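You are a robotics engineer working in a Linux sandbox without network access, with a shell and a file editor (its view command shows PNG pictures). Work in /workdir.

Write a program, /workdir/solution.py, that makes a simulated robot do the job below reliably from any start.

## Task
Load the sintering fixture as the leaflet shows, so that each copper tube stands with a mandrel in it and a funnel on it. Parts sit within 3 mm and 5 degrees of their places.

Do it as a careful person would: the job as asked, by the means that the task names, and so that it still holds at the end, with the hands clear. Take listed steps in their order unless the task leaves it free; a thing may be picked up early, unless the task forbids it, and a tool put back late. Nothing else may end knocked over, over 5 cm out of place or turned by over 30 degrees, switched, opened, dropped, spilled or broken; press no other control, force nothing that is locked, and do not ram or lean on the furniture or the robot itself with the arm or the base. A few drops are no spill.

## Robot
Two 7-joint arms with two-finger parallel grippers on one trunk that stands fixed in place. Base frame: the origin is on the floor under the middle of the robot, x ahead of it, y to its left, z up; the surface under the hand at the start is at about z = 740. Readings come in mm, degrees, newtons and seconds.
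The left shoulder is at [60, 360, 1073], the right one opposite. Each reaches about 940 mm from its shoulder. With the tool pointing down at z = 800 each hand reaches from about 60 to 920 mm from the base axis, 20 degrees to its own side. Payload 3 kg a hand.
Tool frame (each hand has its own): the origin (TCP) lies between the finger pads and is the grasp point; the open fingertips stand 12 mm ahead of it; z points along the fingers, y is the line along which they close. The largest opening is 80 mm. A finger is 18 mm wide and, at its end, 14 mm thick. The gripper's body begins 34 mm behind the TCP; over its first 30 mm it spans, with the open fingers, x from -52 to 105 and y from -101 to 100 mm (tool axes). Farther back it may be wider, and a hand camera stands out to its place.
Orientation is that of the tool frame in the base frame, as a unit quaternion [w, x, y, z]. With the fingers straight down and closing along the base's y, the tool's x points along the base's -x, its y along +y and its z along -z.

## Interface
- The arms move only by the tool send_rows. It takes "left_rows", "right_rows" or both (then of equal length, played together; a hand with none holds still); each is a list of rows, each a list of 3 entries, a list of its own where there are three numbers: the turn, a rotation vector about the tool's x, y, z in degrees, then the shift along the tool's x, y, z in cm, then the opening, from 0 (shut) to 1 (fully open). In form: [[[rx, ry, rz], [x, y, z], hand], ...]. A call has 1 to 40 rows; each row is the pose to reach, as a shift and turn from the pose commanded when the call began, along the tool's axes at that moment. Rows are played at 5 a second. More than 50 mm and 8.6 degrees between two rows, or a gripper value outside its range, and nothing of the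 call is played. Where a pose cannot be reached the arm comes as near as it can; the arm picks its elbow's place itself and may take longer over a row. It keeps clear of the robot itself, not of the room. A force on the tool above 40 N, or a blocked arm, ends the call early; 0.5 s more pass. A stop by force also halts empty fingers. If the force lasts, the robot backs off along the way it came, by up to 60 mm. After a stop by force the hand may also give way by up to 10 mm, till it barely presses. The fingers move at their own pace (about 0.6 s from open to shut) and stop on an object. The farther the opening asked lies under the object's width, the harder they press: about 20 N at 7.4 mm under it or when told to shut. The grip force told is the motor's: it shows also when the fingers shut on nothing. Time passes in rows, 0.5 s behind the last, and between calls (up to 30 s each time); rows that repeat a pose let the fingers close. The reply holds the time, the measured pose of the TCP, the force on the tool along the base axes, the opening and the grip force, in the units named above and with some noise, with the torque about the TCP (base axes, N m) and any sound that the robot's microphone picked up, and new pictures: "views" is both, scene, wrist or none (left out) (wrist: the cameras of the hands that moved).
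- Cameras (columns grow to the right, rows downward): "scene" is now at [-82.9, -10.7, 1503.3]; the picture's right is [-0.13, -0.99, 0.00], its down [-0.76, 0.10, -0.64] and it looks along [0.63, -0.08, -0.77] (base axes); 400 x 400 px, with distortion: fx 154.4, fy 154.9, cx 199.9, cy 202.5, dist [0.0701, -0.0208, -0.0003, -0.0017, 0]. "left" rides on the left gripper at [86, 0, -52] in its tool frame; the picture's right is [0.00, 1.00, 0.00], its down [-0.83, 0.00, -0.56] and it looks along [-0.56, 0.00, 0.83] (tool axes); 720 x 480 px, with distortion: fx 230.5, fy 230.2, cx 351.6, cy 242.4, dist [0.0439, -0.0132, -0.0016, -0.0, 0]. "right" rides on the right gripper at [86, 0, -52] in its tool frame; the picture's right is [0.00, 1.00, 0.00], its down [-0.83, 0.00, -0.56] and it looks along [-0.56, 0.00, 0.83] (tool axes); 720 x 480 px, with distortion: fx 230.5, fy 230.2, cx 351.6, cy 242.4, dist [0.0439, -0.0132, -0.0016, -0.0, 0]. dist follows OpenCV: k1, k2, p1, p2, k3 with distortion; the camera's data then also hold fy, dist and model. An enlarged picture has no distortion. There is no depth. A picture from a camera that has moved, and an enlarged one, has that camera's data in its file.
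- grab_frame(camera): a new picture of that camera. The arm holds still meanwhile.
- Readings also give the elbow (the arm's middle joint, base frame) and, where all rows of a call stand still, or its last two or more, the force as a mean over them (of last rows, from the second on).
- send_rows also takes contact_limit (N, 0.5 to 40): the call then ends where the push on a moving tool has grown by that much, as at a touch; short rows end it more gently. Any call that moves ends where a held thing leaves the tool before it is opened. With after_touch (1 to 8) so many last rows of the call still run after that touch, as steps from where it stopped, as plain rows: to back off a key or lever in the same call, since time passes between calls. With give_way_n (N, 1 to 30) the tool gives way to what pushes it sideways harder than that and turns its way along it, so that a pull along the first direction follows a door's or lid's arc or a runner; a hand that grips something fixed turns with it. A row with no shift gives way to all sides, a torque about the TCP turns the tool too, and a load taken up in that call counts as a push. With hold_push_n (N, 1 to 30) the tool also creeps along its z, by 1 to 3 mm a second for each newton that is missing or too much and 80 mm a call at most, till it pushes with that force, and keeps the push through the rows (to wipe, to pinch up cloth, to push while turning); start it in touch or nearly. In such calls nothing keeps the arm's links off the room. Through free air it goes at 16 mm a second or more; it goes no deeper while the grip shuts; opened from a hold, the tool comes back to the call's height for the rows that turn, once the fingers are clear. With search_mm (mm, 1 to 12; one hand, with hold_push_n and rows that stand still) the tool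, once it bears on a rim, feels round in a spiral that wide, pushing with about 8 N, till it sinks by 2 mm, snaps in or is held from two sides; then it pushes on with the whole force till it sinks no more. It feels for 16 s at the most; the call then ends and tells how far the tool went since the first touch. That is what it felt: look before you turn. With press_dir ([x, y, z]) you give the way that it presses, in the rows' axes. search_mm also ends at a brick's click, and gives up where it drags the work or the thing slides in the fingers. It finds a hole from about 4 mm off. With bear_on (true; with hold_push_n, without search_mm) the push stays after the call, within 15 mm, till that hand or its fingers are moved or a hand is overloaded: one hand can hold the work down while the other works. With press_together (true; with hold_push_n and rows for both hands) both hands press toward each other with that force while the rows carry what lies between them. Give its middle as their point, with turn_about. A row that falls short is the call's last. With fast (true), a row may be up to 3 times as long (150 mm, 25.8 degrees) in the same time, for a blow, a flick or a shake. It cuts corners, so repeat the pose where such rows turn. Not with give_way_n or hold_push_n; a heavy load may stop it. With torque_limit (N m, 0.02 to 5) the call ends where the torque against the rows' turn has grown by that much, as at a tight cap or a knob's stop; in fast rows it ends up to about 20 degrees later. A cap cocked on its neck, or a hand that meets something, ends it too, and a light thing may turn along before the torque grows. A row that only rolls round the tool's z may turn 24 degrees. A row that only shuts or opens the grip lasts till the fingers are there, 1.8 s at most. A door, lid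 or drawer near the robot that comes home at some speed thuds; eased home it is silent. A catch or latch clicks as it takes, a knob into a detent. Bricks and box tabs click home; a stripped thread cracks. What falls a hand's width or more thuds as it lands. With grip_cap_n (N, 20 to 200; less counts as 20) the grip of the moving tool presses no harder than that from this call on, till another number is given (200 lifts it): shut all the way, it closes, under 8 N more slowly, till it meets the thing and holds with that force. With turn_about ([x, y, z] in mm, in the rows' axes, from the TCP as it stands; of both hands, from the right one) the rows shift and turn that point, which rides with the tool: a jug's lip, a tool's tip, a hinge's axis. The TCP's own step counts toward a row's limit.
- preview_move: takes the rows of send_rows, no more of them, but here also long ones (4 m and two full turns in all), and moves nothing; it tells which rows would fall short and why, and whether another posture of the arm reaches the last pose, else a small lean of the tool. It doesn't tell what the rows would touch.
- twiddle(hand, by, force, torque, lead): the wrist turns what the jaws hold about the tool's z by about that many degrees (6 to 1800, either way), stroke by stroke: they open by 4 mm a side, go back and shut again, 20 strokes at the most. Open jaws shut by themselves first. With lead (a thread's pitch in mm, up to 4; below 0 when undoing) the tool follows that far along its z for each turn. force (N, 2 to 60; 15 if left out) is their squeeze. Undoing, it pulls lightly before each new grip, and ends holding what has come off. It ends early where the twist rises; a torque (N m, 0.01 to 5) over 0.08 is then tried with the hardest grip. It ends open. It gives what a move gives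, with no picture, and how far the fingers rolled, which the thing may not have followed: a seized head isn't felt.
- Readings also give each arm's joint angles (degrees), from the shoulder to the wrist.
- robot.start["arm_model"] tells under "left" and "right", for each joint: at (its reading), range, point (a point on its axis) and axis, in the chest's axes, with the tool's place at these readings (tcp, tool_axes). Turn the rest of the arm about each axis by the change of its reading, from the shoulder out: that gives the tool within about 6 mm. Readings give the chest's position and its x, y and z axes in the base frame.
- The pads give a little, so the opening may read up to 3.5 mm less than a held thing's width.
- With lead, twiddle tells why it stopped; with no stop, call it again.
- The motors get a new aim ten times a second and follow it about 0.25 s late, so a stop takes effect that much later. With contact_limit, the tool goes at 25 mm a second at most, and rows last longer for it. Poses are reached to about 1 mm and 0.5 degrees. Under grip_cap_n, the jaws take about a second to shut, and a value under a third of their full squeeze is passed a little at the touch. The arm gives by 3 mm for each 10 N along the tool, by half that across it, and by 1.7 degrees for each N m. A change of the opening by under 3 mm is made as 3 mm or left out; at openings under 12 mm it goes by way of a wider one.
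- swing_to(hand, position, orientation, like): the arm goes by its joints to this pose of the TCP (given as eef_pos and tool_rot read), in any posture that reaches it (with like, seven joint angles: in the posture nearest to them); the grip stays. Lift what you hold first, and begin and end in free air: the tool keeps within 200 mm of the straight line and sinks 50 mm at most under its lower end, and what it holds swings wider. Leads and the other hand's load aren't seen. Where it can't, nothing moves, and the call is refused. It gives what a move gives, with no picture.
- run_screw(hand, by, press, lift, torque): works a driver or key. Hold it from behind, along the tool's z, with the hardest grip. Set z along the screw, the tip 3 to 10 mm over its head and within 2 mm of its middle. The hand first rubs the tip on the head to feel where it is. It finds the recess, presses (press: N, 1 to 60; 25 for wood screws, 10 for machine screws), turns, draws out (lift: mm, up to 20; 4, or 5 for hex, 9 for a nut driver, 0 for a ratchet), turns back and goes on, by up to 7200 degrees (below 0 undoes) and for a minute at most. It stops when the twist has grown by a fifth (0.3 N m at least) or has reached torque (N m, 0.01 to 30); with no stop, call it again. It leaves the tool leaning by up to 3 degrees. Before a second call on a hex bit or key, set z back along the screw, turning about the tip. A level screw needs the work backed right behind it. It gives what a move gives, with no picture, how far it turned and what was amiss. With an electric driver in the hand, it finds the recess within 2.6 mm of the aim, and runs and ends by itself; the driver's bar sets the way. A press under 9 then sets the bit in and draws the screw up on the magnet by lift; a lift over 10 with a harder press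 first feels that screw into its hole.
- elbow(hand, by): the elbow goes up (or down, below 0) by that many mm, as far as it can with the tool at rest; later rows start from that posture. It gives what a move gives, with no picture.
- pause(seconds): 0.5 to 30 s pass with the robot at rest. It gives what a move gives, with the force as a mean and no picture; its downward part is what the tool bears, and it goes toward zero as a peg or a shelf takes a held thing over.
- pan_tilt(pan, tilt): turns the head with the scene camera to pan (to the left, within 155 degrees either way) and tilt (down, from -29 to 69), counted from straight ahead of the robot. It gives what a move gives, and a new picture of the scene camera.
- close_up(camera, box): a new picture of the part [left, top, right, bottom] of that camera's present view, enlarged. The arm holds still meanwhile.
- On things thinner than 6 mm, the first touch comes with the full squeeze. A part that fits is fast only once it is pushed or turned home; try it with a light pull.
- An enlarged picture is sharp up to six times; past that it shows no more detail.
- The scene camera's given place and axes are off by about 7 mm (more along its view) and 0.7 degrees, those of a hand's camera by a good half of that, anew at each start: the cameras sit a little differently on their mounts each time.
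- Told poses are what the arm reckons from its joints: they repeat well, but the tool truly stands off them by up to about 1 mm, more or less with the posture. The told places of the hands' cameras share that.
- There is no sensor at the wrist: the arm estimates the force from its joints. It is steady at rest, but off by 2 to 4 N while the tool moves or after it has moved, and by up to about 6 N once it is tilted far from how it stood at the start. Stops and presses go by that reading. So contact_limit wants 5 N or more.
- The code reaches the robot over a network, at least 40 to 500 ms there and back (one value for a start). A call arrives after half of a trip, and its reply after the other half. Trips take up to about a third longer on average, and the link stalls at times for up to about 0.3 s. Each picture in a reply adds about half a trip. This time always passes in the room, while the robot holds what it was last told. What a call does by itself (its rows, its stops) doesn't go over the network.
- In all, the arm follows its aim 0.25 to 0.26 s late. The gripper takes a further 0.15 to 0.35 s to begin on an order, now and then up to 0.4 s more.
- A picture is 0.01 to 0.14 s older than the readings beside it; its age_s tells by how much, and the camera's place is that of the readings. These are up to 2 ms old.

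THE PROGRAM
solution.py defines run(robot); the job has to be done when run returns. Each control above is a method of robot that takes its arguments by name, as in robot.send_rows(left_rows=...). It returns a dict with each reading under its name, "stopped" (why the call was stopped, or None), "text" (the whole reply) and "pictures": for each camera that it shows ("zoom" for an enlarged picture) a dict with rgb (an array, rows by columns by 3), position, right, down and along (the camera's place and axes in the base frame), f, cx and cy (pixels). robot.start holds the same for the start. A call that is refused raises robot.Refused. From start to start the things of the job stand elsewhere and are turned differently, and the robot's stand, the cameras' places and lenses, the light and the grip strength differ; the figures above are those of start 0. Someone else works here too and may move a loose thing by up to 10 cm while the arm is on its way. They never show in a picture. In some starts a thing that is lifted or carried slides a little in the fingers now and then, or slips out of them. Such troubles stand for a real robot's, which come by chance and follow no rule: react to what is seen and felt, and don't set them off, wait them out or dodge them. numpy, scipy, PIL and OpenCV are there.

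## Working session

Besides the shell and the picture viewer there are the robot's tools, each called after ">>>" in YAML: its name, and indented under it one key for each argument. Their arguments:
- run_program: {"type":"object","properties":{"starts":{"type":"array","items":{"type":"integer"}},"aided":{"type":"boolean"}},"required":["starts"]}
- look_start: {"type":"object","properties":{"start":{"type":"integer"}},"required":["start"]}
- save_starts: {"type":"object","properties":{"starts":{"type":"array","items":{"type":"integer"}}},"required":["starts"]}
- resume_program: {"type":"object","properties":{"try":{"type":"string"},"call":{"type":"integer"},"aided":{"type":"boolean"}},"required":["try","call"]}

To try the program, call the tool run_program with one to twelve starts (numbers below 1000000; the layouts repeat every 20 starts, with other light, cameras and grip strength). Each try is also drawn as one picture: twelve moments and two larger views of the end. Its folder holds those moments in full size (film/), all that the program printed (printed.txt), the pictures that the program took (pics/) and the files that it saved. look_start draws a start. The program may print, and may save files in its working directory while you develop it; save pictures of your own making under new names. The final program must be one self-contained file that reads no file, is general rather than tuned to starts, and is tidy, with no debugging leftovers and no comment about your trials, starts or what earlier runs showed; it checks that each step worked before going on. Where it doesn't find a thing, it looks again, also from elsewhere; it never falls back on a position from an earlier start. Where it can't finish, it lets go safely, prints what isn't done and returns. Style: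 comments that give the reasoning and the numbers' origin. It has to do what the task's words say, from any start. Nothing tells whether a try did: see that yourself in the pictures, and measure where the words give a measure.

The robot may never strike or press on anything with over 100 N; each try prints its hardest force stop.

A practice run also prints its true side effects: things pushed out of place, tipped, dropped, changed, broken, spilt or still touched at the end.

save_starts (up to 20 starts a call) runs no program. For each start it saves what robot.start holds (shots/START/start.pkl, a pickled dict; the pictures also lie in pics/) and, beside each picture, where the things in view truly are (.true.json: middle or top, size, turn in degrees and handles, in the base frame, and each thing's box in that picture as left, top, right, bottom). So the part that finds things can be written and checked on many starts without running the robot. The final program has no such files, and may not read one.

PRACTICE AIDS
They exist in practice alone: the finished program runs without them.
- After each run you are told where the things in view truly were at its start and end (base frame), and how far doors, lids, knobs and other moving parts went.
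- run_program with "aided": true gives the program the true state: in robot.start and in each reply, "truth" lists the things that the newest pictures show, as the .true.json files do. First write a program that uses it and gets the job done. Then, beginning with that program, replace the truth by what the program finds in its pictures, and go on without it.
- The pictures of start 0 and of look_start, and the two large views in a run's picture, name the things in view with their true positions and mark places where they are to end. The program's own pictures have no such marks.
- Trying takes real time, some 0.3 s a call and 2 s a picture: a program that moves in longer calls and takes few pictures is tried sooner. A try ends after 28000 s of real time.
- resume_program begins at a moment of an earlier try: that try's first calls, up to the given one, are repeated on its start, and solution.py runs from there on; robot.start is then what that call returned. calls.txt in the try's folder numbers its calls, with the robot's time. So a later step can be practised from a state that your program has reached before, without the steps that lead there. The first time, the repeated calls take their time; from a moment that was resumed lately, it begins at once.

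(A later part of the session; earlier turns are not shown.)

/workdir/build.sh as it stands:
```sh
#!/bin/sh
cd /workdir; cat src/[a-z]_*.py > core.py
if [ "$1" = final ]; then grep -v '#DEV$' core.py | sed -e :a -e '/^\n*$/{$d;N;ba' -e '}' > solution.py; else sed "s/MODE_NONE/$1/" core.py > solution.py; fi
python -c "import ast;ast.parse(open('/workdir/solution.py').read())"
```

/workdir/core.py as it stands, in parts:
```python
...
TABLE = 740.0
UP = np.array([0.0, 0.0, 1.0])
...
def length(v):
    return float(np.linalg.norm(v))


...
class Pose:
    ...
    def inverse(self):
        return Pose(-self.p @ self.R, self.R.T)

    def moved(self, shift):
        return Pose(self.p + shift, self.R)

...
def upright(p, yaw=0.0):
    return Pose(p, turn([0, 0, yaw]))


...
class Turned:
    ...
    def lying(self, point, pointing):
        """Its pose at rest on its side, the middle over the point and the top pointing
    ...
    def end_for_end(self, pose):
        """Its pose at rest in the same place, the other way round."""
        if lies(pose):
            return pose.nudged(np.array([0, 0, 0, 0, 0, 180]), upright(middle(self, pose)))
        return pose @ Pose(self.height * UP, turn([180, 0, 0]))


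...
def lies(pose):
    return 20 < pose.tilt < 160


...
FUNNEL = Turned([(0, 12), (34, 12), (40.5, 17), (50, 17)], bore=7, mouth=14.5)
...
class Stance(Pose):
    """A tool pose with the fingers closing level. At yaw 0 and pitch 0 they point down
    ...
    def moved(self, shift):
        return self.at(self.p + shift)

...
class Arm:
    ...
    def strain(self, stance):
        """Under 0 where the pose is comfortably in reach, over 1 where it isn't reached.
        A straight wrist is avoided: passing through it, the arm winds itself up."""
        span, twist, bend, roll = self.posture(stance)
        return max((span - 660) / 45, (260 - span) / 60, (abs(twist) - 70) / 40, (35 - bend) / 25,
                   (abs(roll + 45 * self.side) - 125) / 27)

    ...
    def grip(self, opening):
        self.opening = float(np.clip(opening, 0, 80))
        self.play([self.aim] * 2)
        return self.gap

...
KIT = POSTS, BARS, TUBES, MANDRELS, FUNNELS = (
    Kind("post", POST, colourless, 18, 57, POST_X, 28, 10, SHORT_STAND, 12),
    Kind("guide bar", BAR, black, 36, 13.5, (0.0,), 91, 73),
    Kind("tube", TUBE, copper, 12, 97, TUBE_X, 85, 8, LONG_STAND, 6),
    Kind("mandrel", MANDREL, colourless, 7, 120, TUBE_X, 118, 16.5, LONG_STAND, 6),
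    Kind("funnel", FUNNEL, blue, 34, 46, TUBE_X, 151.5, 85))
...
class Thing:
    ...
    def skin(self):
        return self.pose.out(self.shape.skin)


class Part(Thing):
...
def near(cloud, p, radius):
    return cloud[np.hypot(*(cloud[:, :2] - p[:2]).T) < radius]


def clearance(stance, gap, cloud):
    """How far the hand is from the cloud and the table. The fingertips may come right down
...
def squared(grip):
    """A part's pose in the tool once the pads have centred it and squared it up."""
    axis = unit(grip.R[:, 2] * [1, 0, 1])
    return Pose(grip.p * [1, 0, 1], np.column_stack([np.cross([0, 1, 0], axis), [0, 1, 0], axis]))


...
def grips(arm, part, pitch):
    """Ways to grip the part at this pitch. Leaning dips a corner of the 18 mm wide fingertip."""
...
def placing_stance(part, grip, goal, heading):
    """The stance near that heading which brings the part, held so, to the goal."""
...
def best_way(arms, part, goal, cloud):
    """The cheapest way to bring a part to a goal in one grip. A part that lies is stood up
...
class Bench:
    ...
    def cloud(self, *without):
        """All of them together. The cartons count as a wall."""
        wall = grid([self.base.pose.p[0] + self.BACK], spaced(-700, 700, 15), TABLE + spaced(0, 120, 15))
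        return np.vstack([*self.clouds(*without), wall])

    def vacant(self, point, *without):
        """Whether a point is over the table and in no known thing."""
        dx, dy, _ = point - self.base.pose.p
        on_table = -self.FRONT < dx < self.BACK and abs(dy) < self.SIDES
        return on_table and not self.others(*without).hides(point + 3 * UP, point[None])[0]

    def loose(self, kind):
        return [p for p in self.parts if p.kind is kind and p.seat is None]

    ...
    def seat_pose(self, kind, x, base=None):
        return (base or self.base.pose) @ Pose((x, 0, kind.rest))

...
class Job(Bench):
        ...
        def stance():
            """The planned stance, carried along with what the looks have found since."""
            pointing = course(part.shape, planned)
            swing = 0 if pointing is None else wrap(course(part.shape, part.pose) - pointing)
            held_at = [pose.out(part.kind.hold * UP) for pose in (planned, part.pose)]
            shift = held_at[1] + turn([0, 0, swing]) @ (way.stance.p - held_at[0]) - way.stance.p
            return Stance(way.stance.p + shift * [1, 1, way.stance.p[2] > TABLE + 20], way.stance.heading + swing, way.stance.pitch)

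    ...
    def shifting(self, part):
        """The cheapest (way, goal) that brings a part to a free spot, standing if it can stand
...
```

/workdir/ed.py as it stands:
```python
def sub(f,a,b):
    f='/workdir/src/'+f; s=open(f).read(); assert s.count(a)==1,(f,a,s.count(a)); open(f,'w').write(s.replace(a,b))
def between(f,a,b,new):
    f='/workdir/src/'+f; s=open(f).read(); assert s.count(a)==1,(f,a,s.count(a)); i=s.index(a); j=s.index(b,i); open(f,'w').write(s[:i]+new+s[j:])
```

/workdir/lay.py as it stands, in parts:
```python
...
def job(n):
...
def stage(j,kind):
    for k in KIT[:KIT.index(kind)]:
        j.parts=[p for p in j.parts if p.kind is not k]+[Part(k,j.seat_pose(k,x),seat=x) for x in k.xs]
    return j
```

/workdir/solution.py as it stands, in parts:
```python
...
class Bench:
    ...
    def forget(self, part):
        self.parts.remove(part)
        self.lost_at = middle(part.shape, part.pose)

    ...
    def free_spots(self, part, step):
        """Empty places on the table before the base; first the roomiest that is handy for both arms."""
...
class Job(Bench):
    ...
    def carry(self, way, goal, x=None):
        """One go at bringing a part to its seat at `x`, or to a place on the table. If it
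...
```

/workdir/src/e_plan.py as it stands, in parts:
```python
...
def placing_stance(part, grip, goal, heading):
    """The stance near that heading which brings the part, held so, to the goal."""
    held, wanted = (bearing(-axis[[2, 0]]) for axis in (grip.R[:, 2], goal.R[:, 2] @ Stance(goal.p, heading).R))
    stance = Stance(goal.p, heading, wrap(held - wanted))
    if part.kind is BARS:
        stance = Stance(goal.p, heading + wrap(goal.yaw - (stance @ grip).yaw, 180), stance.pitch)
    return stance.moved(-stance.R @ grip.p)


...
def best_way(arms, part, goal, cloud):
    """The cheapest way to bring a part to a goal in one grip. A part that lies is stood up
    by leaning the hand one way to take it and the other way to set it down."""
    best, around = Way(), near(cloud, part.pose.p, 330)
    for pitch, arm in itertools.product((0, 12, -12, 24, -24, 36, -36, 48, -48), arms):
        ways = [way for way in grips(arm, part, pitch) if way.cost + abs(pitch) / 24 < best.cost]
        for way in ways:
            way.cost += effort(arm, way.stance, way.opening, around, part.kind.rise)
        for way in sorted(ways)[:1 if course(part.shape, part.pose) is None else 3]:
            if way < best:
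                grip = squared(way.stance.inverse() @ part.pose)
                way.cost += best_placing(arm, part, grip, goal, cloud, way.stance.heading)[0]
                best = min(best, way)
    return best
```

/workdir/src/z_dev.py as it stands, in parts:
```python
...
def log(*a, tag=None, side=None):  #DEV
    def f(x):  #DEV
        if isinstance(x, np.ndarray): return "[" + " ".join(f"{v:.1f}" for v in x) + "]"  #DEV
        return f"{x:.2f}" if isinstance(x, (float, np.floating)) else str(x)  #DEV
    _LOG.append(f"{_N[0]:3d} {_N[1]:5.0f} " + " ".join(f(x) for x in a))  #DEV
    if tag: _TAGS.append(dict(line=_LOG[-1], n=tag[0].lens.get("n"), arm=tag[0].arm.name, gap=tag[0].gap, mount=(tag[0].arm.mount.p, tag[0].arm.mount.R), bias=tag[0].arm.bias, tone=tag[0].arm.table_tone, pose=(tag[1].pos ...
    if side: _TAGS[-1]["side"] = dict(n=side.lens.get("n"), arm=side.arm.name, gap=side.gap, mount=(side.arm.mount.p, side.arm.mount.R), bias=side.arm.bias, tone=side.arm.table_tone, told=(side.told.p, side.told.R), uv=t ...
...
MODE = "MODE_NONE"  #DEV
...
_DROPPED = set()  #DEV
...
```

```bash
cd /workdir && sed -n 320,640p src/f_job.py
```

```text
            view = arm.look(np.vstack([thing.skin for thing in members]))
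            found = fit_resting([view], self.filled_stand(kind), members[0].pose, 12, 12, 5, self.others(*members))
            log("  stand", found.pose.p - members[0].pose.p, found.support, tag=(view, found))  #DEV
            self.place_stand(kind, found.pose if found.support > 0.4 else None)
            if part in self.parts:  # in its hole it may lean a little
                found = fit([view], part.shape, part.pose, (0, 0, 0, 1.5, 1.5, 0), (0.4, 0.4, 0.3, 1, 1, 0), among=self.others(part))
                log("  sight", found.pose.out(kind.hold * UP) - part.pose.out(kind.hold * UP), kind.evidence([view], found, self.others(part)), tag=(view, found))  #DEV
                part.pose = found.pose
                if kind.evidence([view], found, self.others(part)) < 0.3:
                    self.forget(part)
        else:
            views, among = [arm.look(part.skin, most=2.5)] + [wide] * lies(part.pose), self.others(part)
            found = fit_resting(views, part.shape, part.pose, 15, 15, 6, among)
            if kind in (POSTS, TUBES, FUNNELS):  # which end is which shows best from near
                other = fit_resting(views, part.shape, part.shape.end_for_end(part.pose), 15, 15, 6, among)
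                found = other if other.merit > found.merit + 0.015 else found
            log("  sight", found.pose.p - part.pose.p, found.pose.tilt, found.support, kind.evidence(views, found, among), tag=(views[0], Fit(found.pose, found.traces[:1])))  #DEV
            if kind.evidence(views, found, among) > 0.4:
                part.pose = found.pose
            else:
                self.doubt(part)
        return part in self.parts

    def steady(self, arm, part):
        """Measures the part between the open fingers. From here only its width tells how
        far off a rod in its hole is, and badly; that is kept from the look from above."""
        view, among = arm.look(part.skin), self.others(part)
        if part.hole:
            found = fit([view], part.shape, part.pose, (0, 3, 1.5, 0, 0, 0), (0.3, 2, 1, 1, 0, 0),
                        upright(part.pose.p, arm.stance.heading), among)
        else:
            found = fit_resting([view], part.shape, part.pose, 4, 4, 2, among)
        log("  steady", found.pose.p - part.pose.p, found.pose.tilt, found.support, tag=(view, found))  #DEV
        if found.support > 0.35:
            part.pose = found.pose
        return found.support > 0.35

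    def pick(self, way):
        """Takes hold of the part and draws it up; tells whether it has it."""
        arm, part, planned = way.arm, way.part, way.part.pose

        def stance():
            """The planned stance, carried along with what the looks have found since."""
            pointing = course(part.shape, planned)
            swing = 0 if pointing is None else wrap(course(part.shape, part.pose) - pointing)
            held_at = [pose.out(part.kind.hold * UP) for pose in (planned, part.pose)]
            shift = held_at[1] + turn([0, 0, swing]) @ (way.stance.p - held_at[0]) - way.stance.p
            return Stance(way.stance.p + shift * [1, 1, way.stance.p[2] > TABLE + 20], way.stance.heading + swing, way.stance.pitch)

        log("pick", part.kind.name, arm.name, way.cost, way.stance.p, way.stance.heading, way.stance.pitch, way.opening)  #DEV
        self.use(arm)
        arm.opening = way.opening
        above = part.skin[:, 2].max() + 45
        self.travel(arm, way.stance.level(max(above, self.HIGH)))
        wide = arm.look()
        if not self.unchanged(wide):
            return False
        arm.go(way.stance.level(above))
        if not self.sight(arm, part, wide) or length(stance().p - way.stance.p) > 6 or abs(stance().heading - way.stance.heading) > 10:
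            return False  # not where the plan had it: plan again
        arm.go(stance().level(above - 25))
        if any(arm.go(stance(), pace=4, touch=self.TOUCH) for _ in range(2)) and self.steady(arm, part):
            if length(stance().p - arm.tool.p) > 1.5:
                arm.go(stance(), pace=2.5, touch=self.TOUCH)
            off = inject_grip(arm, part)  #DEV
            arm.grip(0)
            arm.part, part.grip, part.width = part, squared(arm.tool.inverse() @ part.pose), way.width
            part.grip = off(part.grip)  #DEV
            log("  grip", arm.gap, part.grip.p, arm.force)  #DEV
            if arm.holds():
                self.parts.remove(part)
                self.move(arm, arm.stance.moved(45 * UP), pace=12)  # slowly out of the 24 mm deep hole
                return True
        arm.failed.append(way.stance)
        self.release(arm, way.opening, above)
        return False

    def release(self, arm, opening, height):
        arm.part = None
        arm.grip(opening)
        arm.go(arm.stance.level(max(height, arm.stance.p[2])), pace=20)

    # ---- placing

    def sight_base(self, own, side, among):
        """The base's pose as the working arm sees it from here, or None; and the other
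        hand's view, shifted by the mm or two that it needs to agree."""
        seen = fit(own, self.fixture(), self.base.pose, (0,) * 6, (1, 1, 0.3, 0, 0, 0.15), among=among)
        afar = fit([side], self.fixture(), seen.pose, (0, 5, 5, 0, 0, 0), (0.5, 3, 3, 0, 0, 0),
                   side.camera @ Pose(R=turn([0, -90, 0])), among)
        log("  seat", seen.pose.p - self.base.pose.p, seen.support, afar.pose.p - seen.pose.p, afar.support, tag=(own[-1], seen))  #DEV
        if afar.support > 0.3:
            side = side.as_from(side.told.moved(seen.pose.p - afar.pose.p))
        return seen.pose if seen.support > 0.3 else None, side

    def sight_seat(self, views, kind, x, base, among):
        """A mandrel or a funnel has to meet the top of its tube, which has a mm of play."""
        seat = self.seat_pose(kind, x, base)
        if kind in (MANDRELS, FUNNELS):
            tube = self.seat_pose(TUBES, x, base)
            others = self.others(*(p for p in self.seated() if p.kind is TUBES and p.seat == x))
            found = fit(views, TUBE, tube, (0,) * 6, (0.2, 0.2, 0.2, 0.5, 0.5, 0), among=Group(others.members + among.members))
            lean = found.pose.out(TUBE.height * UP) - tube.out(TUBE.height * UP)
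            log("  tube top", lean, found.support, tag=(views[1], found))  #DEV
            if found.support > 0.4:
                seat = seat.moved(0.7 * lean * [1, 1, 0])
        return seat

    def lower(self, arm, stance, drop):
        """Lowers the load till it touches, and tells how far short of the stance that was.
        The arm stops a quarter of a second late, so it creeps. A stop anywhere but on the
        rim, `drop` above, may be a chamfer or the arm's own error: then it goes on once more."""
        self.move(arm, stance.moved((drop + 30) * UP), stance.moved((drop + 7) * UP))
        short = np.inf
        for _ in range(3):
            self.move(arm, stance.moved(-7 * UP), pace=2.5, touch=self.TOUCH)
            before, short = short, arm.tool.p[2] - stance.p[2]
            log("  down", short, arm.tool.p - stance.p, arm.force)  #DEV
            if short < 2.5 or abs(short - drop) < 2 or before - short < 1.5:
                break
        return short

    def put(self, arm, goal, x, swing):
        """Brings the load to rest in its seat at `x`, or else on the table; tells whether
        it is there. `swing` is how far it may have turned in the fingers."""
        part, kind = arm.part, arm.part.kind
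        drop = 0 if x is None else kind.entry - kind.rest
        cost, stance = best_placing(arm, part, part.grip, goal, self.cloud(), arm.stance.heading)
        log(" put", x, cost, stance.heading, stance.pitch)  #DEV
        if cost == np.inf:
            return False
        # Two looks, both higher than a load can slide. The bar hides the fixture from the
        # camera, so that is looked at from beside it.
        hover, own = stance.moved([-65 if kind is BARS and drop else 0, 0, drop]), []
        for height in (55, 30):
            self.travel(arm, hover.moved(height * UP))
            load = (arm.tool @ part.grip).out(part.shape.skin)
            box = np.vstack([load, load - 25 * UP, goal.out(grid([-55, 55], [-35, 35], [drop]))])
            own.append(arm.look(box))
        side = self.other(arm).look(box)
        hand = (Hand(arm.gap), own[-1].tool)
        carried = Group([hand] + [(part.shape, view.tool @ part.grip) for view in own])
        base, side = self.sight_base(own, side, carried)
        grip, found = fit_held(own, side, part.shape, part.grip, swing, Group([hand]))
        if found.support > 0.4 and (base or x is None):
            part.grip = grip
            if x is not None:
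                goal = self.sight_seat([*own, side], kind, x, base, carried)
            stance = placing_stance(part, grip, goal, stance.heading)
            # Under 8 mm short it is well into its hole, and slides the rest by itself.
            if -5 < self.lower(arm, stance, drop) < 8:
                return True
            self.move(arm, stance.at(arm.stance.p).level(stance.p[2] + drop + 30), pace=8)
        arm.failed.append(stance)
        return False

    def check(self, part):
        """Looks whether a part sits in its seat, if in doubt from more sides. One that is
        stuck too high counts as loose again; one that isn't there as lost."""
        views, among = [], self.others(part)
        for swing in (None, -35, 35):
            views.append(self.busy.look(part.skin, most=3) if swing is None
                         else self.look_over(part.pose.p - [50, 0, 0], self.HIGH, swing, part.skin))
            found = fit(views, part.shape, part.pose, (2, 2, 12, 0, 0, 0), (1, 1, 6, 0.8, 0.8, 0.5), among=among)
            there = part.kind.evidence(views, found, among) > 0.4
            log("  check", found.pose.p - part.pose.p, found.pose.tilt, found.support, part.kind.evidence(views, found, among), tag=(views[-1], found))  #DEV
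            if there and length(middle(part.shape, found.pose) - middle(part.shape, part.pose)) < 3 and found.pose.tilt < 5:
                return
        part.seat = None
        if there:
            part.pose = found.pose
        else:
            self.forget(part)

    # ---- the steps

    def carry(self, way, goal, x=None):
        """One go at bringing a part to its seat at `x`, or to a place on the table. If it
        won't go in, it is put back where it came from, to be gripped afresh."""
        arm, part, kind = way.arm, way.part, way.part.kind
        try:
            if not self.pick(way):
                return
            inject_drop(self, arm, part, goal)  #DEV
            if any(self.put(arm, goal, x, swing) for swing in (8, 20, 35, 35)):
                part = Part(kind, goal, seat=x)
            else:
                back = placing_stance(part, part.grip, part.pose, way.stance.heading)
                self.travel(arm, back.moved(55 * UP))
                self.lower(arm, back, 25)
        except Slipped:
            place = (arm.tool @ part.grip).p
            log("SLIPPED", arm.tool.p, arm.tool.p - way.stance.p, arm.gap, [l for l in arm.said.split("\n") if "sound" in l or "heard" in l or "thud" in l])  #DEV
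            if x is None or length((place - goal.p)[:2]) > 5:
                self.release(arm, kind.opening, self.HIGH)
                self.lost_at = place
                return
            part = Part(kind, goal, seat=x)
        self.parts.append(part)
        self.release(arm, kind.opening, part.skin[:, 2].max() + 40)
        if part.seat is not None:
            self.check(part)

    def shifting(self, part):
        """The cheapest (way, goal) that brings a part to a free spot, standing if it can stand
        there. Else it is laid where, and pointing so, that a hand can then stand it up."""
        kind, cloud, fallen = part.kind, self.cloud(part), part.pose.tilt > 20
        spots = self.free_spots(part, 55 if fallen else 20)
        options = [(best_way(self.arms, part, spot, cloud), spot) for spot in spots[:8 if fallen else 1]]
        best = min(options, key=lambda option: option[0])
        if not fallen or (best[0].part and kind is FUNNELS):
            return best
        laid = [Part(kind, part.shape.lying(spot.p, pointing)) for spot in spots for pointing in range(0, 360, 45)]
        ends = spots[:4] if kind is FUNNELS else [self.seat_pose(kind, x) for x in self.empty_seats(kind)]
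        options = [(np.inf, Way(), None)]
        for arm in self.arms:
            ways = [next(grips(arm, there, -42)) for there in laid]
            ways.sort(key=lambda w: effort(arm, w.stance, w.opening, near(cloud, w.stance.p, 330), kind.rise))
            for there in (way.part for way in ways[:5]):
                way = best_way(self.arms, part, there.pose, cloud)
                options.append((way.cost + min(best_way([arm], there, end, cloud).cost for end in ends), way, there.pose))
        return min(options, key=lambda option: option[0])[1:]

    def shift(self, part, limit=np.inf):
        """Moves a part that is hard to get at, if that costs less than the limit."""
        way, goal = self.shifting(part)
        log("shift", part.kind.name, way.cost, limit, goal and goal.p, goal and goal.tilt)  #DEV
        if way.cost < limit:
            self.carry(way, goal)
        return way.cost < limit

    def clear_the_way(self, kind):
        """The bar or a funnel may stand so near the base that the hand couldn't get at it
        once the fixture has grown. Such a part is moved first."""
        grown = [self.seat_pose(k, x).out(k.shape.skin) for k in KIT[:KIT.index(kind)] for x in k.xs]
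        for _ in range(len(kind.xs) + 3):
            if self.lost_at is not None:
                self.survey()
            close = [part for part in self.loose(kind) if length(part.pose.p - self.base.pose.p) < 230]
            later = [best_way(self.arms, p, self.seat_pose(kind, 0), np.vstack([self.cloud(p), *grown])).cost for p in close]
            if not any(cost > 3 and self.shift(part, cost - 1) for part, cost in zip(close, later)):
                return

    def install(self, kind):
        """Fills the seats of one kind, the most awkward seat first, each with the handiest
        part, or with the part that is stuck in it. A fallen part needs a leaning hand and so
        the most room: it comes before the others, and gets the easiest seat."""
        for _ in range(len(kind.xs) + 12):
            if not self.empty_seats(kind):
                return
            if self.lost_at is not None or not self.loose(kind):
                self.survey()
            if self.empty_seats(kind) and not self.loose(kind):
                raise GiveUp(f"a {kind.name} can't be found")
            fallen, ways = [p for p in self.loose(kind) if p.pose.tilt > 20], []
            for x in self.empty_seats(kind):
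                seat = self.seat_pose(kind, x)
                stuck = [p for p in self.loose(kind) if length((p.pose.p - seat.p)[:2]) < 8]
                way = min(best_way(self.arms, p, seat, self.cloud(p)) for p in stuck or fallen or self.loose(kind))
                ways += [(way, seat, x)] * bool(way.part)
            if ways:
                self.carry(*(min if fallen else max)(ways, key=lambda option: option[0]))
            elif not any(self.shift(p) for p in fallen or self.loose(kind) if not p.hole):
                # What no hand can get at may have been misread, so it is searched for afresh.
                for part in fallen or self.loose(kind):
                    self.doubt(part)
        if self.empty_seats(kind):
            raise GiveUp(f"a {kind.name} won't go into its place")

    def inspect(self):
        """A last look at the funnels. They ride on everything else, so they would show it
        if anything had been knocked since it was checked."""
        funnels = [part for part in self.seated() if part.kind is FUNNELS]
        self.busy.opening = 80
        view = self.look_over(self.base.pose.p - [110, 0, 0], self.HIGH + 20, 0, np.vstack([part.skin for part in funnels]))
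        for part in funnels:
            log("  last", FUNNELS.stands_at([view], part.pose, self.others(part)))  #DEV
            if FUNNELS.stands_at([view], part.pose, self.others(part)) < 0.4:
                self.check(part)

    def work(self):
        self.find(self.find_base(), fallen=False)
        self.survey(fallen=False)
        if not all(thing.pose for thing in (self.leaflet, *self.stands.values())):
            raise GiveUp("the leaflet or a stand wasn't found, so the hands can't go down safely")
        for kind in (BARS, FUNNELS):
            self.clear_the_way(kind)
        for kind in KIT:
            self.install(kind)
        self.inspect()
        self.install(FUNNELS)

    def withdraw(self):
        """Sets down what a hand still holds, on whatever is under it, and parks both."""
        for arm in self.arms:
            if arm.part:
                arm.go(arm.stance.level(TABLE + 15), pace=4, touch=self.TOUCH)
                self.release(arm, arm.part.kind.opening, self.HIGH)
            self.park(arm)


def run(robot):
    job = Job(robot)
    try:
        job.work()
        print("The fixture is loaded.")
    except (GiveUp, robot.Refused) as reason:
        undone = [f"{len(job.empty_seats(kind))} x {kind.name}" for kind in KIT if job.empty_seats(kind)]
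        print(f"Not finished: {reason}. Not put in: {', '.join(undone) or 'nothing'}.")
    job.withdraw()
```

```bash
cd /workdir && cat t26.py lay.py; cat an.py; cat lg.sh; cat rv.py; ls runs | tail -20; nproc; free -g
```

```text
import lay,sys,time
from core import *
rng=np.random.default_rng(0); kind=KIT[int(sys.argv[1])]; res=[]; t=time.time()
for n in range(20):
    j=lay.stage(lay.job(n),kind); homes=[p.pose.p for p in j.loose(kind) if length(p.pose.p-j.base.pose.p)>150]
    j.parts=[p for p in j.parts if p not in j.loose(kind)]+[Part(kind,j.seat_pose(kind,x),seat=x) for x in kind.xs[:-1]]; cloud=j.cloud(); m=len(res)
    while homes and len(res)<m+2:
        p=homes[rng.integers(len(homes))]+np.r_[rng.normal(0,35 if kind is FUNNELS else 100,2),0]; p[2]=TABLE; pose=kind.shape.lying(p,rng.uniform(-180,180)); part=Part(kind,pose)
        gap=np.linalg.norm(part.skin[:,None]-near(cloud,p,200),axis=-1).min(initial=199)
        if not j.vacant(p+5*UP) or gap<3 or not j.vacant(part.skin[0]+5*UP) or not j.vacant(part.skin[-1]+5*UP): continue
        w=best_way(j.arms,part,j.seat_pose(kind,kind.xs[-1]),cloud); c2=c3=0
        if not w.part:
            w2,g=j.shifting(part); c2=w2.cost
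            c3=best_way(j.arms,Part(kind,g),j.seat_pose(kind,kind.xs[-1]),cloud).cost
        res.append((w.cost,c2,c3,w.stance.pitch if w.part else 0,gap,n))
r=np.array(res); d=np.isfinite(r[:,0]); sh=~d&np.isfinite(r[:,1])
print(kind.name,len(r),round(time.time()-t),'direct',d.sum(),np.round(np.percentile(r[d,0],[10,50,90]),1),np.unique(r[d,3],return_counts=True),'shift',sh.sum(),np.round(np.percentile(r[sh,2],[10,50,90],method='nearest'),1),'then none',r[sh&np.isinf(r[:,2]),5],'none',np.round(r[~d&~sh,4]),r[~d&~sh,5])
"""A Job filled from a layout's truth."""
import json,glob,replay,core
from core import *
BC={0:(610,-50),1:(710,50),2:(660,-150),3:(660,-50),4:(660,0),5:(710,-100),6:(660,-50),7:(710,50),8:(610,-100),9:(710,-50),10:(560,50),11:(660,0),12:(710,0),13:(710,-50),14:(610,-50),15:(760,-50),16:(660,50),17:(710,0),18:(710,-50),19:(710,0)}
def job(n):
    j=Job(replay.Robot('019_start31',0)); T={}
    for f in glob.glob(f'/workdir/shots/{n}/pics/*.true.json'):
        for t in json.load(open(f))['things']: T[t['name'],*t['centre']]=t
    j.base.pose=upright([*BC[n],TABLE],90); S={'post stand':POSTS,'tube stand':TUBES,'mandrel stand':MANDRELS}
    for t in T.values():
        P=upright([*t['centre'][:2],TABLE],t['yaw'])
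        if t['name'] in S: k=S[t['name']]; j.stands[k].pose=P; j.parts+=[Part(k,P@h,h) for h in k.holes]
        if t['name']=='guide bar': j.parts.append(Part(BARS,P))
        if 'funnel' in t['name']: j.parts.append(Part(FUNNELS,P))
        if 'leaflet' in t['name']:
            y=-90+wrap(t['yaw']+90,90); j.leaflet.pose=upright(P.p-turn([0,0,y])[:,1]*70,y)
    return j
def stage(j,kind):
    for k in KIT[:KIT.index(kind)]:
        j.parts=[p for p in j.parts if p.kind is not k]+[Part(k,j.seat_pose(k,x),seat=x) for x in k.xs]
    return j
"""Noteworthy log lines of runs."""
import sys,glob,re,numpy as np
for f in sorted(glob.glob(f'/workdir/runs/{sys.argv[1]}*/log.txt')):
    L=open(f).read().split('\n')[:-1]; print('==',f.split('/')[-2], L[-1].split()[:2]); kind=''; lows={}; prev=''; picked=False
    for l in L:
        w=l[10:].split(); v=[np.array(m.split(),float) for m in re.findall(r'\[([-\d. ]+)\]',l)]; bad=False
        if w[0]=='pick': kind=w[1]; picked=True; bad=float(l.split('[')[0].split()[-1])>4.5
        if w[0] in('SLIPPED','DRIFT','STOP','shift','DROP'): bad=True
        if w[0] in('found','stand') and picked and not l[10:].startswith('  '): bad=True
        if w[0]=='hand':
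            bad=w[1]=='SLID'; lows.setdefault('hand',[]).append(max(float(x) for x in re.findall(r'\] (\d\.\d\d)',l))); lows.setdefault('side',[]).append(v[-1][-1]/100)
        if w[0]=='down': bad=not -2<float(w[1])<2.5
        if w[0]=='check': bad=prev=='check'
        if w[0]=='put': bad=prev in('down','hand','put','tube')
        if w[0]=='swing': bad=np.linalg.norm(v[0])>3
        if w[0] in('sight','steady','check','last'): lows.setdefault(w[0],[]).append(float(w[-1]))
        if w[0] in('sight','steady'): bad=np.linalg.norm(v[0])>(4 if w[0]=='sight' else 2.5) or float(w[-1])<.45
        if w[0]=='seat': lows.setdefault('seat',[]).append(float(w[-1]))
        if bad: print(' ',kind[:4],l[:4],l[10:125].strip())
        if w[0] not in('swing','DRIFT'): prev=w[0]
    print('  min',' '.join(f'{k} {min(x):.2f}' for k,x in lows.items()))
#!/bin/sh
# lg.sh run from to
grep -v "stand?\|loose?\|still?\| cal \|DRIFT\| seat \|  stand \|tube top\|  last" runs/$1/log.txt | awk -v a=${2:-0} -v b=${3:-9999} '$1>=a && $1<=b' | awk '{$2=""; print}' | cut -c1-120
import sys,pickle,glob,cv2,numpy as np
import functools
@functools.lru_cache(None)
def rec(run): return pickle.load(open(f'/workdir/runs/{run}/rec.pkl','rb'))
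import functools
@functools.lru_cache(None)
def files(run):
    F=sorted((f for f in glob.glob(f'/workdir/runs/{run}/pics/*.png') if not f.split('/')[-1].startswith('000')),key=lambda f:int(f.split('/')[-1].split('_')[0]))
    N=[i for i,c in enumerate(rec(run)[1],1) for _ in c[2]['pictures']]
    assert len(F)==len(N),(len(F),len(N))
    return dict(zip(N,F))
def pic(run,n): return cv2.imread(files(run)[n])
def show(run,ns,out='v.png',cols=3,scale=1,dots=True):
    T=rec(run)[2]; ims=[]
    for n in ns:
        im=cv2.resize(pic(run,n)[:480,:720],None,fx=scale,fy=scale,interpolation=cv2.INTER_CUBIC); im=cv2.copyMakeBorder(im,0,int(480*scale)-im.shape[0],0,int(720*scale)-im.shape[1],0)
        for k,t in enumerate([t for t in T if t['n']==n]):
            if dots:
                for u in t['uv']: cv2.circle(im,tuple(np.rint(((u+.5)*scale-.5)*16).astype(int).tolist()),12,[(0,0,255),(0,255,0),(255,0,255)][k%3],-1,cv2.LINE_AA,4)
            cv2.putText(im,t['line'][:80],(3,14+14*k),0,.42,(0,255,255))
        ims.append(im)
    while len(ims)%cols: ims.append(ims[0]*0)
    cv2.imwrite(out,np.vstack([np.hstack(ims[i:i+cols]) for i in range(0,len(ims),cols)]))
def calls(run,a,b):
    for i,(name,k,r) in enumerate(rec(run)[1],1):
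        if a<=i<=b and name=='send_rows':
            h='left' if 'left_rows' in k else 'right'
            print(i,h,len(k[h+'_rows']),np.round(k[h+'_rows'][-1][1],1),k.get('contact_limit'),r[h+'_eef_pos'],r[h+'_wrist_force'],r[h+'_finger_gap'],r[h+'_joint angles'],(r['stopped'] or '')[:160])
if __name__=='__main__':
    if sys.argv[2]=='c': calls(sys.argv[1],int(sys.argv[3]),int(sys.argv[4]))
    else: show(sys.argv[1],[int(a) for a in sys.argv[2:]],cols=2 if len(sys.argv)<=6 else 3)
031_start34
032_start34
033_start34
034_start11
034_start14
034_start16
034_start18
034_start54
035_start40
035_start41
035_start42
035_start43
035_start45
036_start38
037_start34
038_start34
039_start34
040_start34
041_start14
042_start42
2
               total        used        free      shared  buff/cache   available
Mem:               3           0           3           0           0           3
Swap:              0           0           0
```

```bash
cd /workdir && sh build.sh && cat > t26.py <<'EOF'
import lay,sys,time
from core import *
rng=np.random.default_rng(0); kind=KIT[int(sys.argv[1])]; inv=len(sys.argv)>2; res=[]; t=time.time()
for n in range(20):
    j=lay.stage(lay.job(n),kind); homes=[p.pose.p for p in j.loose(kind) if length(p.pose.p-j.base.pose.p)>150]
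    j.parts=[p for p in j.parts if p not in j.loose(kind)]+[Part(kind,j.seat_pose(kind,x),seat=x) for x in kind.xs[:-1]]; cloud=j.cloud(); m=len(res)
    while homes and len(res)<m+2:
        p=homes[rng.integers(len(homes))]+np.r_[rng.normal(0,35 if kind is FUNNELS else 100,2),0]; p[2]=TABLE
        pose=kind.shape.end_for_end(upright(p)) if inv else kind.shape.lying(p,rng.uniform(-180,180)); part=Part(kind,pose)
        gap=np.linalg.norm(part.skin[:,None]-near(cloud,p,200),axis=-1).min(initial=199)
        if not j.vacant(p+5*UP) or gap<3 or not j.vacant(part.skin[0]+5*UP) or not j.vacant(part.skin[-1]+5*UP): continue
        chain=[]; t0=time.time()
        for step in range(4):
            w=best_way(j.arms,part,j.seat_pose(kind,kind.xs[-1]),cloud)
            if w.part: chain.append(f'seat {w.cost:.1f}/{w.stance.pitch:.0f}'); break
            w,g=j.shifting(part)
            if not w.part: chain.append('NONE'); break
            chain.append(f'{"lay" if lies(g) else "stand"} {w.cost:.1f}/{w.stance.pitch:.0f}'); part=Part(kind,g)
        res.append(chain); print(n,round(gap),round(time.time()-t0,1),chain)
EOF
(python t26.py 4 > o1.txt &  python t26.py 4 inv > o2.txt; wait); paste -d'|' o1.txt o2.txt | tr -d "'" | column -t -s'|'
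```

```text
Still running in the background as job /tmp/bash_jobs.1000/6cb22b307001 (pid 32389).
```

```bash
cd /workdir && cat o1.txt | head -50; cat o2.txt | head -50; ps aux | grep t26 | head
```

```text
0 68 0.3 ['seat 4.6/-36']
0 81 14.1 ['lay 2.5/-12', 'stand 4.8/-48', 'seat 1.7/-12']
1 199 0.2 ['seat 12.7/-48']
1 153 0.1 ['seat 8.6/-36']
2 148 0.3 ['seat 4.2/-36']
2 69 0.3 ['seat 5.4/-24']
3 92 9.5 ['lay 2.8/-12', 'seat 4.0/-36']
3 49 10.6 ['lay 2.1/-12', 'seat 4.4/-36']
4 36 12.8 ['lay 4.4/-24', 'seat 3.9/-36']
4 71 0.2 ['seat 8.4/-24']
5 8 11.8 ['lay 1.3/-12', 'seat 4.0/-36']
5 20 0.3 ['seat 5.5/-36']
6 91 0.2 ['seat 6.1/-24']
6 12 12.6 ['lay 10.0/-12', 'seat 4.0/-36']
7 162 0.2 ['seat 4.9/-24']
7 66 10.6 ['lay 5.7/0', 'seat 12.8/-48']
8 11 14.2 ['lay 4.7/-24', 'seat 4.0/-36']
8 199 0.3 ['seat 12.5/-48']
9 60 16.2 ['lay 1.4/-12', 'stand 4.8/-48', 'seat 2.5/-12']
9 104 2.9 ['stand 5.0/-48', 'seat 2.5/-12']
10 199 0.2 ['seat 8.1/-24']
10 108 0.4 ['seat 7.6/-36']
11 97 0.4 ['seat 8.3/-24']
11 138 2.1 ['stand 5.4/-48', 'seat 0.2/0']
12 45 16.0 ['lay 1.4/-12', 'stand 4.9/-48', 'seat 2.6/12']
12 110 15.3 ['lay 2.6/-12', 'stand 4.9/-48', 'seat 2.6/12']
13 137 2.5 ['stand 4.8/-48', 'seat 0.5/0']
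13 130 12.5 ['lay 2.7/-24', 'seat 3.9/-36']
14 134 3.5 ['stand 5.0/-48', 'seat 1.8/-12']
14 199 3.4 ['stand 5.3/-48', 'seat 1.8/-12']
15 145 12.0 ['lay 2.4/-12', 'seat 4.1/-36']
15 138 0.2 ['seat 12.9/-48']
16 199 3.1 ['stand 5.0/-48', 'seat 1.6/12']
16 147 3.1 ['stand 5.1/-48', 'seat 1.6/12']
17 25 3.0 ['stand 5.4/-48', 'seat 1.5/-12']
17 52 0.4 ['seat 4.6/-36']
18 7 13.7 ['NONE']
18 51 14.8 ['lay 3.3/0', 'seat 4.4/-36']
19 117 4.1 ['stand 6.1/-48', 'seat 1.6/-12']
19 95 16.3 ['lay 1.7/0', 'seat 3.9/-36']
agent    32425  0.0  0.0   4320  2640 ?        S    01:08   0:00 grep t26
```

```bash
cd /workdir && cat o2.txt | tr -d "'"
```

```text
0 77 17.2 [NONE]
0 126 14.7 [NONE]
1 40 13.2 [NONE]
1 199 20.0 [NONE]
2 141 28.9 [NONE]
2 172 22.0 [NONE]
3 87 17.6 [NONE]
3 57 18.8 [NONE]
4 32 22.3 [NONE]
4 20 22.4 [NONE]
5 53 29.0 [NONE]
5 69 17.3 [NONE]
6 60 19.5 [NONE]
6 32 20.2 [NONE]
7 80 15.1 [NONE]
7 100 14.3 [NONE]
8 199 15.1 [NONE]
8 16 26.7 [NONE]
9 91 19.4 [NONE]
9 24 18.4 [NONE]
10 199 14.3 [NONE]
10 161 23.0 [NONE]
11 28 26.9 [NONE]
11 77 18.6 [NONE]
12 82 15.2 [NONE]
12 101 18.5 [NONE]
13 140 17.7 [NONE]
13 100 19.2 [NONE]
14 143 21.1 [NONE]
14 140 21.2 [NONE]
15 171 20.1 [NONE]
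15 79 18.6 [NONE]
16 58 15.8 [NONE]
16 199 14.7 [NONE]
17 57 30.7 [NONE]
17 18 27.8 [NONE]
18 71 26.9 [NONE]
18 117 26.3 [NONE]
19 71 20.2 [NONE]
19 150 21.1 [NONE]
```

```bash
cd /workdir && python - <<'EOF'
from ed import *
sub('src/e_plan.py','(0, 12, -12, 24, -24, 36, -36, 48, -48), arms)','(0, 12, -12, 24, -24, 36, -36, 48, -48, -66), arms)')
EOF
sh build.sh; sed -i 's/for n in range(20):/for n in range(int(os.environ.get("A",0)),20,int(os.environ.get("S",1))):/; s/len(res)<m+2/len(res)<m+1/' t26.py; (A=0 S=4 timeout 550 python -u t26.py 4 inv > o1.txt &  A=1 S=4 timeout 550 python -u t26.py 4 inv > o2.txt; wait); cat o1.txt o2.txt | tr -d "'"
```

```text
0 77 18.2 [NONE]
4 83 17.4 [NONE]
8 142 14.0 [NONE]
12 86 13.6 [NONE]
16 199 11.6 [NONE]
1 122 20.3 [NONE]
5 33 15.7 [NONE]
9 43 17.0 [NONE]
13 182 13.4 [NONE]
17 99 22.2 [NONE]Traceback (most recent call last):
  File "<stdin>", line 2, in <module>
  File "/workdir/ed.py", line 2, in sub
    f='/workdir/src/'+f; s=open(f).read(); assert s.count(a)==1,(f,a,s.count(a)); open(f,'w').write(s.replace(a,b))
                           ~~~~^^^
FileNotFoundError: [Errno 2] No such file or directory: '/workdir/src/src/e_plan.py'
```

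```bash
cd /workdir && python - <<'EOF'
from ed import *
sub('e_plan.py','(0, 12, -12, 24, -24, 36, -36, 48, -48), arms)','(0, 12, -12, 24, -24, 36, -36, 48, -48, -66), arms)')
EOF
sh build.sh; cat > t28.py <<'EOF'
import lay
from core import *
j=lay.stage(lay.job(0),FUNNELS)
pose=FUNNEL.end_for_end(upright([480,-200,TABLE])); part=Part(FUNNELS,pose); cloud=np.zeros((0,3))
for pitch in (-48,-54,-60,-63,-66,24,36):
  for arm in j.arms[1:]:
    ws=list(grips(arm,part,pitch))
    print(pitch,'room',round(clearance(ws[0].stance,48,cloud),1),'strain',np.round([max(arm.strain(w.stance),arm.strain(w.stance.moved(75*UP))) for w in ws],1))
    w=ws[0]; grip=squared(w.stance.inverse()@part.pose); goal=FUNNEL.lying(np.array([480,-200,TABLE]),0)
    for h in (0,180):
        s=placing_stance(part,grip,goal,h); print('    place',h,round(s.pitch),round(s.p[2]-TABLE,1),round(clearance(s,48,cloud),1), round(goal.tilt))
EOF
python t28.py
```

```text
-48 room 25.1 strain [-1.4 -1.7 -1.6 -1.4 -1.2 -0.9 -0.7 -0.3  0.   0.5  0.9  1.4  2.   2.5
  6.9  6.7  6.5  0.8  0.4 -0.  -0.4 -0.7 -1.  -1.2]
    place 0 49 13.8 -38.9 83
    place 180 -145 13.8 -244.7 83
-54 room 18.0 strain [-1.4 -1.7 -1.6 -1.4 -1.2 -0.9 -0.6 -0.3  0.1  0.5  1.   1.5  2.   2.5
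  6.9  6.8  6.7  0.8  0.4 -0.  -0.4 -0.7 -1.  -1.2]
    place 0 43 13.8 -27.7 83
    place 180 -151 13.8 -253.9 83
-60 room 11.1 strain [-1.4 -1.4 -1.5 -1.4 -1.1 -0.9 -0.6 -0.3  0.1  0.5  1.   1.5  2.   2.5
  7.   6.9  6.8  0.8  0.4 -0.  -0.4 -0.7 -0.9 -1.2]
    place 0 37 13.8 -16.1 83
    place 180 -157 13.8 -260.2 83
-63 room 7.8 strain [-1.4 -1.2 -1.2 -1.4 -1.1 -0.9 -0.6 -0.3  0.1  0.5  0.9  1.5  2.   2.5
  7.   6.9  6.8  0.8  0.4 -0.  -0.4 -0.7 -0.9 -1.2]
    place 0 34 13.8 -10.1 83
    place 180 -160 13.8 -262.2 83
-66 room 4.5 strain [-1.2 -1.  -1.  -1.2 -1.1 -0.9 -0.6 -0.3  0.1  0.5  0.9  1.4  2.   2.5
  7.   7.   6.9  0.8  0.4 -0.  -0.4 -0.7 -0.9 -1.2]
    place 0 31 13.8 -4.1 83
    place 180 -163 13.8 -263.4 83
24 room 31.3 strain [ 3.3  3.6  1.2  1.   0.8  0.6  0.4  0.3  0.1 -0.1 -0.3 -0.3 -0.   0.3
  0.6  0.9  1.2  2.8  2.6  2.4  2.3  2.3  2.5  2.8]
    place 0 121 13.8 -181.0 83
    place 180 -73 13.8 -24.1 83
36 room 7.1 strain [ 3.1  3.5  2.3  1.7  1.2  0.7  0.3 -0.1 -0.4 -0.5 -0.4 -0.2  0.   0.3
  0.5  0.8  1.1  2.9  2.8  2.7  2.7  2.7  2.8  2.9]
    place 0 133 13.8 -217.9 83
    place 180 -61 13.8 -11.3 83
```

```bash
cd /workdir && python - <<'EOF'
from ed import *
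sub('e_plan.py','-48, -66), arms)','-48), arms)')
sub('e_plan.py','''    """The stance near that heading which brings the part, held so, to the goal."""
''','''    """The stance near that heading which brings the part, held so, to the goal. Leaning over
    24 degrees to lay it down would put the camera on the table; so it is let go at a slant,
    and tips onto its side by itself."""
''')
sub('e_plan.py','''stance.pitch)
    return stance.moved(-stance.R @ grip.p)
''','''stance.pitch)
    if lies(goal) and 24 < stance.pitch < 55:
        stance = Stance(goal.p, heading, 24)
        stance = stance.moved((TABLE - (part.shape.skin @ (stance.R @ grip.R)[2]).min() - goal.p[2]) * UP)
    return stance.moved(-stance.R @ grip.p)
''')
EOF
sh build.sh; python t28.py | grep -A2 "^-48";  (A=0 S=2 timeout 550 python -u t26.py 4 inv > o1.txt &  A=1 S=2 timeout 550 python -u t26.py 4 inv > o2.txt; wait); cat o1.txt o2.txt | tr -d "'"
```

```text
-48 room 25.1 strain [-1.4 -1.7 -1.6 -1.4 -1.2 -0.9 -0.7 -0.3  0.   0.5  0.9  1.4  2.   2.5
  6.9  6.7  6.5  0.8  0.4 -0.  -0.4 -0.7 -1.  -1.2]
    place 0 24 27.0 23.3 83
0 77 17.1 [lay 5.1/-48, seat 4.1/-36]
2 42 15.9 [lay 8.8/-48, seat 4.0/-36]
4 26 18.8 [lay 9.5/-48, stand 4.9/-48, seat 0.2/0]
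6 64 14.9 [lay 5.2/-48, seat 4.0/-36]
8 60 25.8 [lay 6.9/-48, seat 4.0/-36]
10 174 23.9 [lay 5.6/-48, stand 4.9/-48, seat 2.3/-12]
12 52 16.8 [NONE]
14 50 21.8 [lay 6.4/-48, seat 4.0/-36]
16 165 13.0 [NONE]
18 22 21.2 [lay 7.5/-48, seat 3.9/-36]
1 122 18.4 [NONE]
3 93 13.6 [lay 4.8/-48, seat 4.0/-36]
5 23 15.0 [lay 10.7/-48, seat 4.0/-36]
7 78 12.7 [lay 8.0/-48, seat 4.0/-36]
9 118 15.0 [lay 9.7/-48, seat 3.9/-36]
11 106 18.8 [lay 6.2/-48, seat 4.2/-36]
13 178 15.5 [lay 7.5/-48, seat 4.3/-36]
15 159 19.0 [lay 7.5/-48, seat 4.4/-36]
17 121 18.9 [lay 10.7/-48, stand 4.8/-48, seat 0.3/0]
19 140 24.8 [lay 5.9/-48, seat 3.9/-36]
```

```bash
cd /workdir && cat >> src/z_dev.py <<'EOF'
_survey = Job.survey  #DEV
def _inv(job, fallen=True):  #DEV
    _survey(job, fallen); L = [p for p in job.loose(FUNNELS) if lies(p.pose)]  #DEV
    if "INV" not in MODE or not L or 2 in _DROPPED: return  #DEV
    goals = [FUNNEL.end_for_end(s) for s in job.free_spots(L[0], 55)[:10]]  #DEV
    way, goal = min(((best_way(job.arms, L[0], g, job.cloud(L[0])), g) for g in goals), key=lambda o: o[0])  #DEV
    if not way.part: return  #DEV
    log("DROP invert", way.cost); job.carry(way, goal)  #DEV
    for p in job.loose(FUNNELS):  #DEV
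        if p.pose is goal: _DROPPED.add(2); job.forget(p); _survey(job)  #DEV
Job.survey = _inv  #DEV
EOF
sh build.sh DROPfINV; grep -n "^MODE" solution.py
```

```text
1787:MODE = "DROPfINV"  #DEV
```

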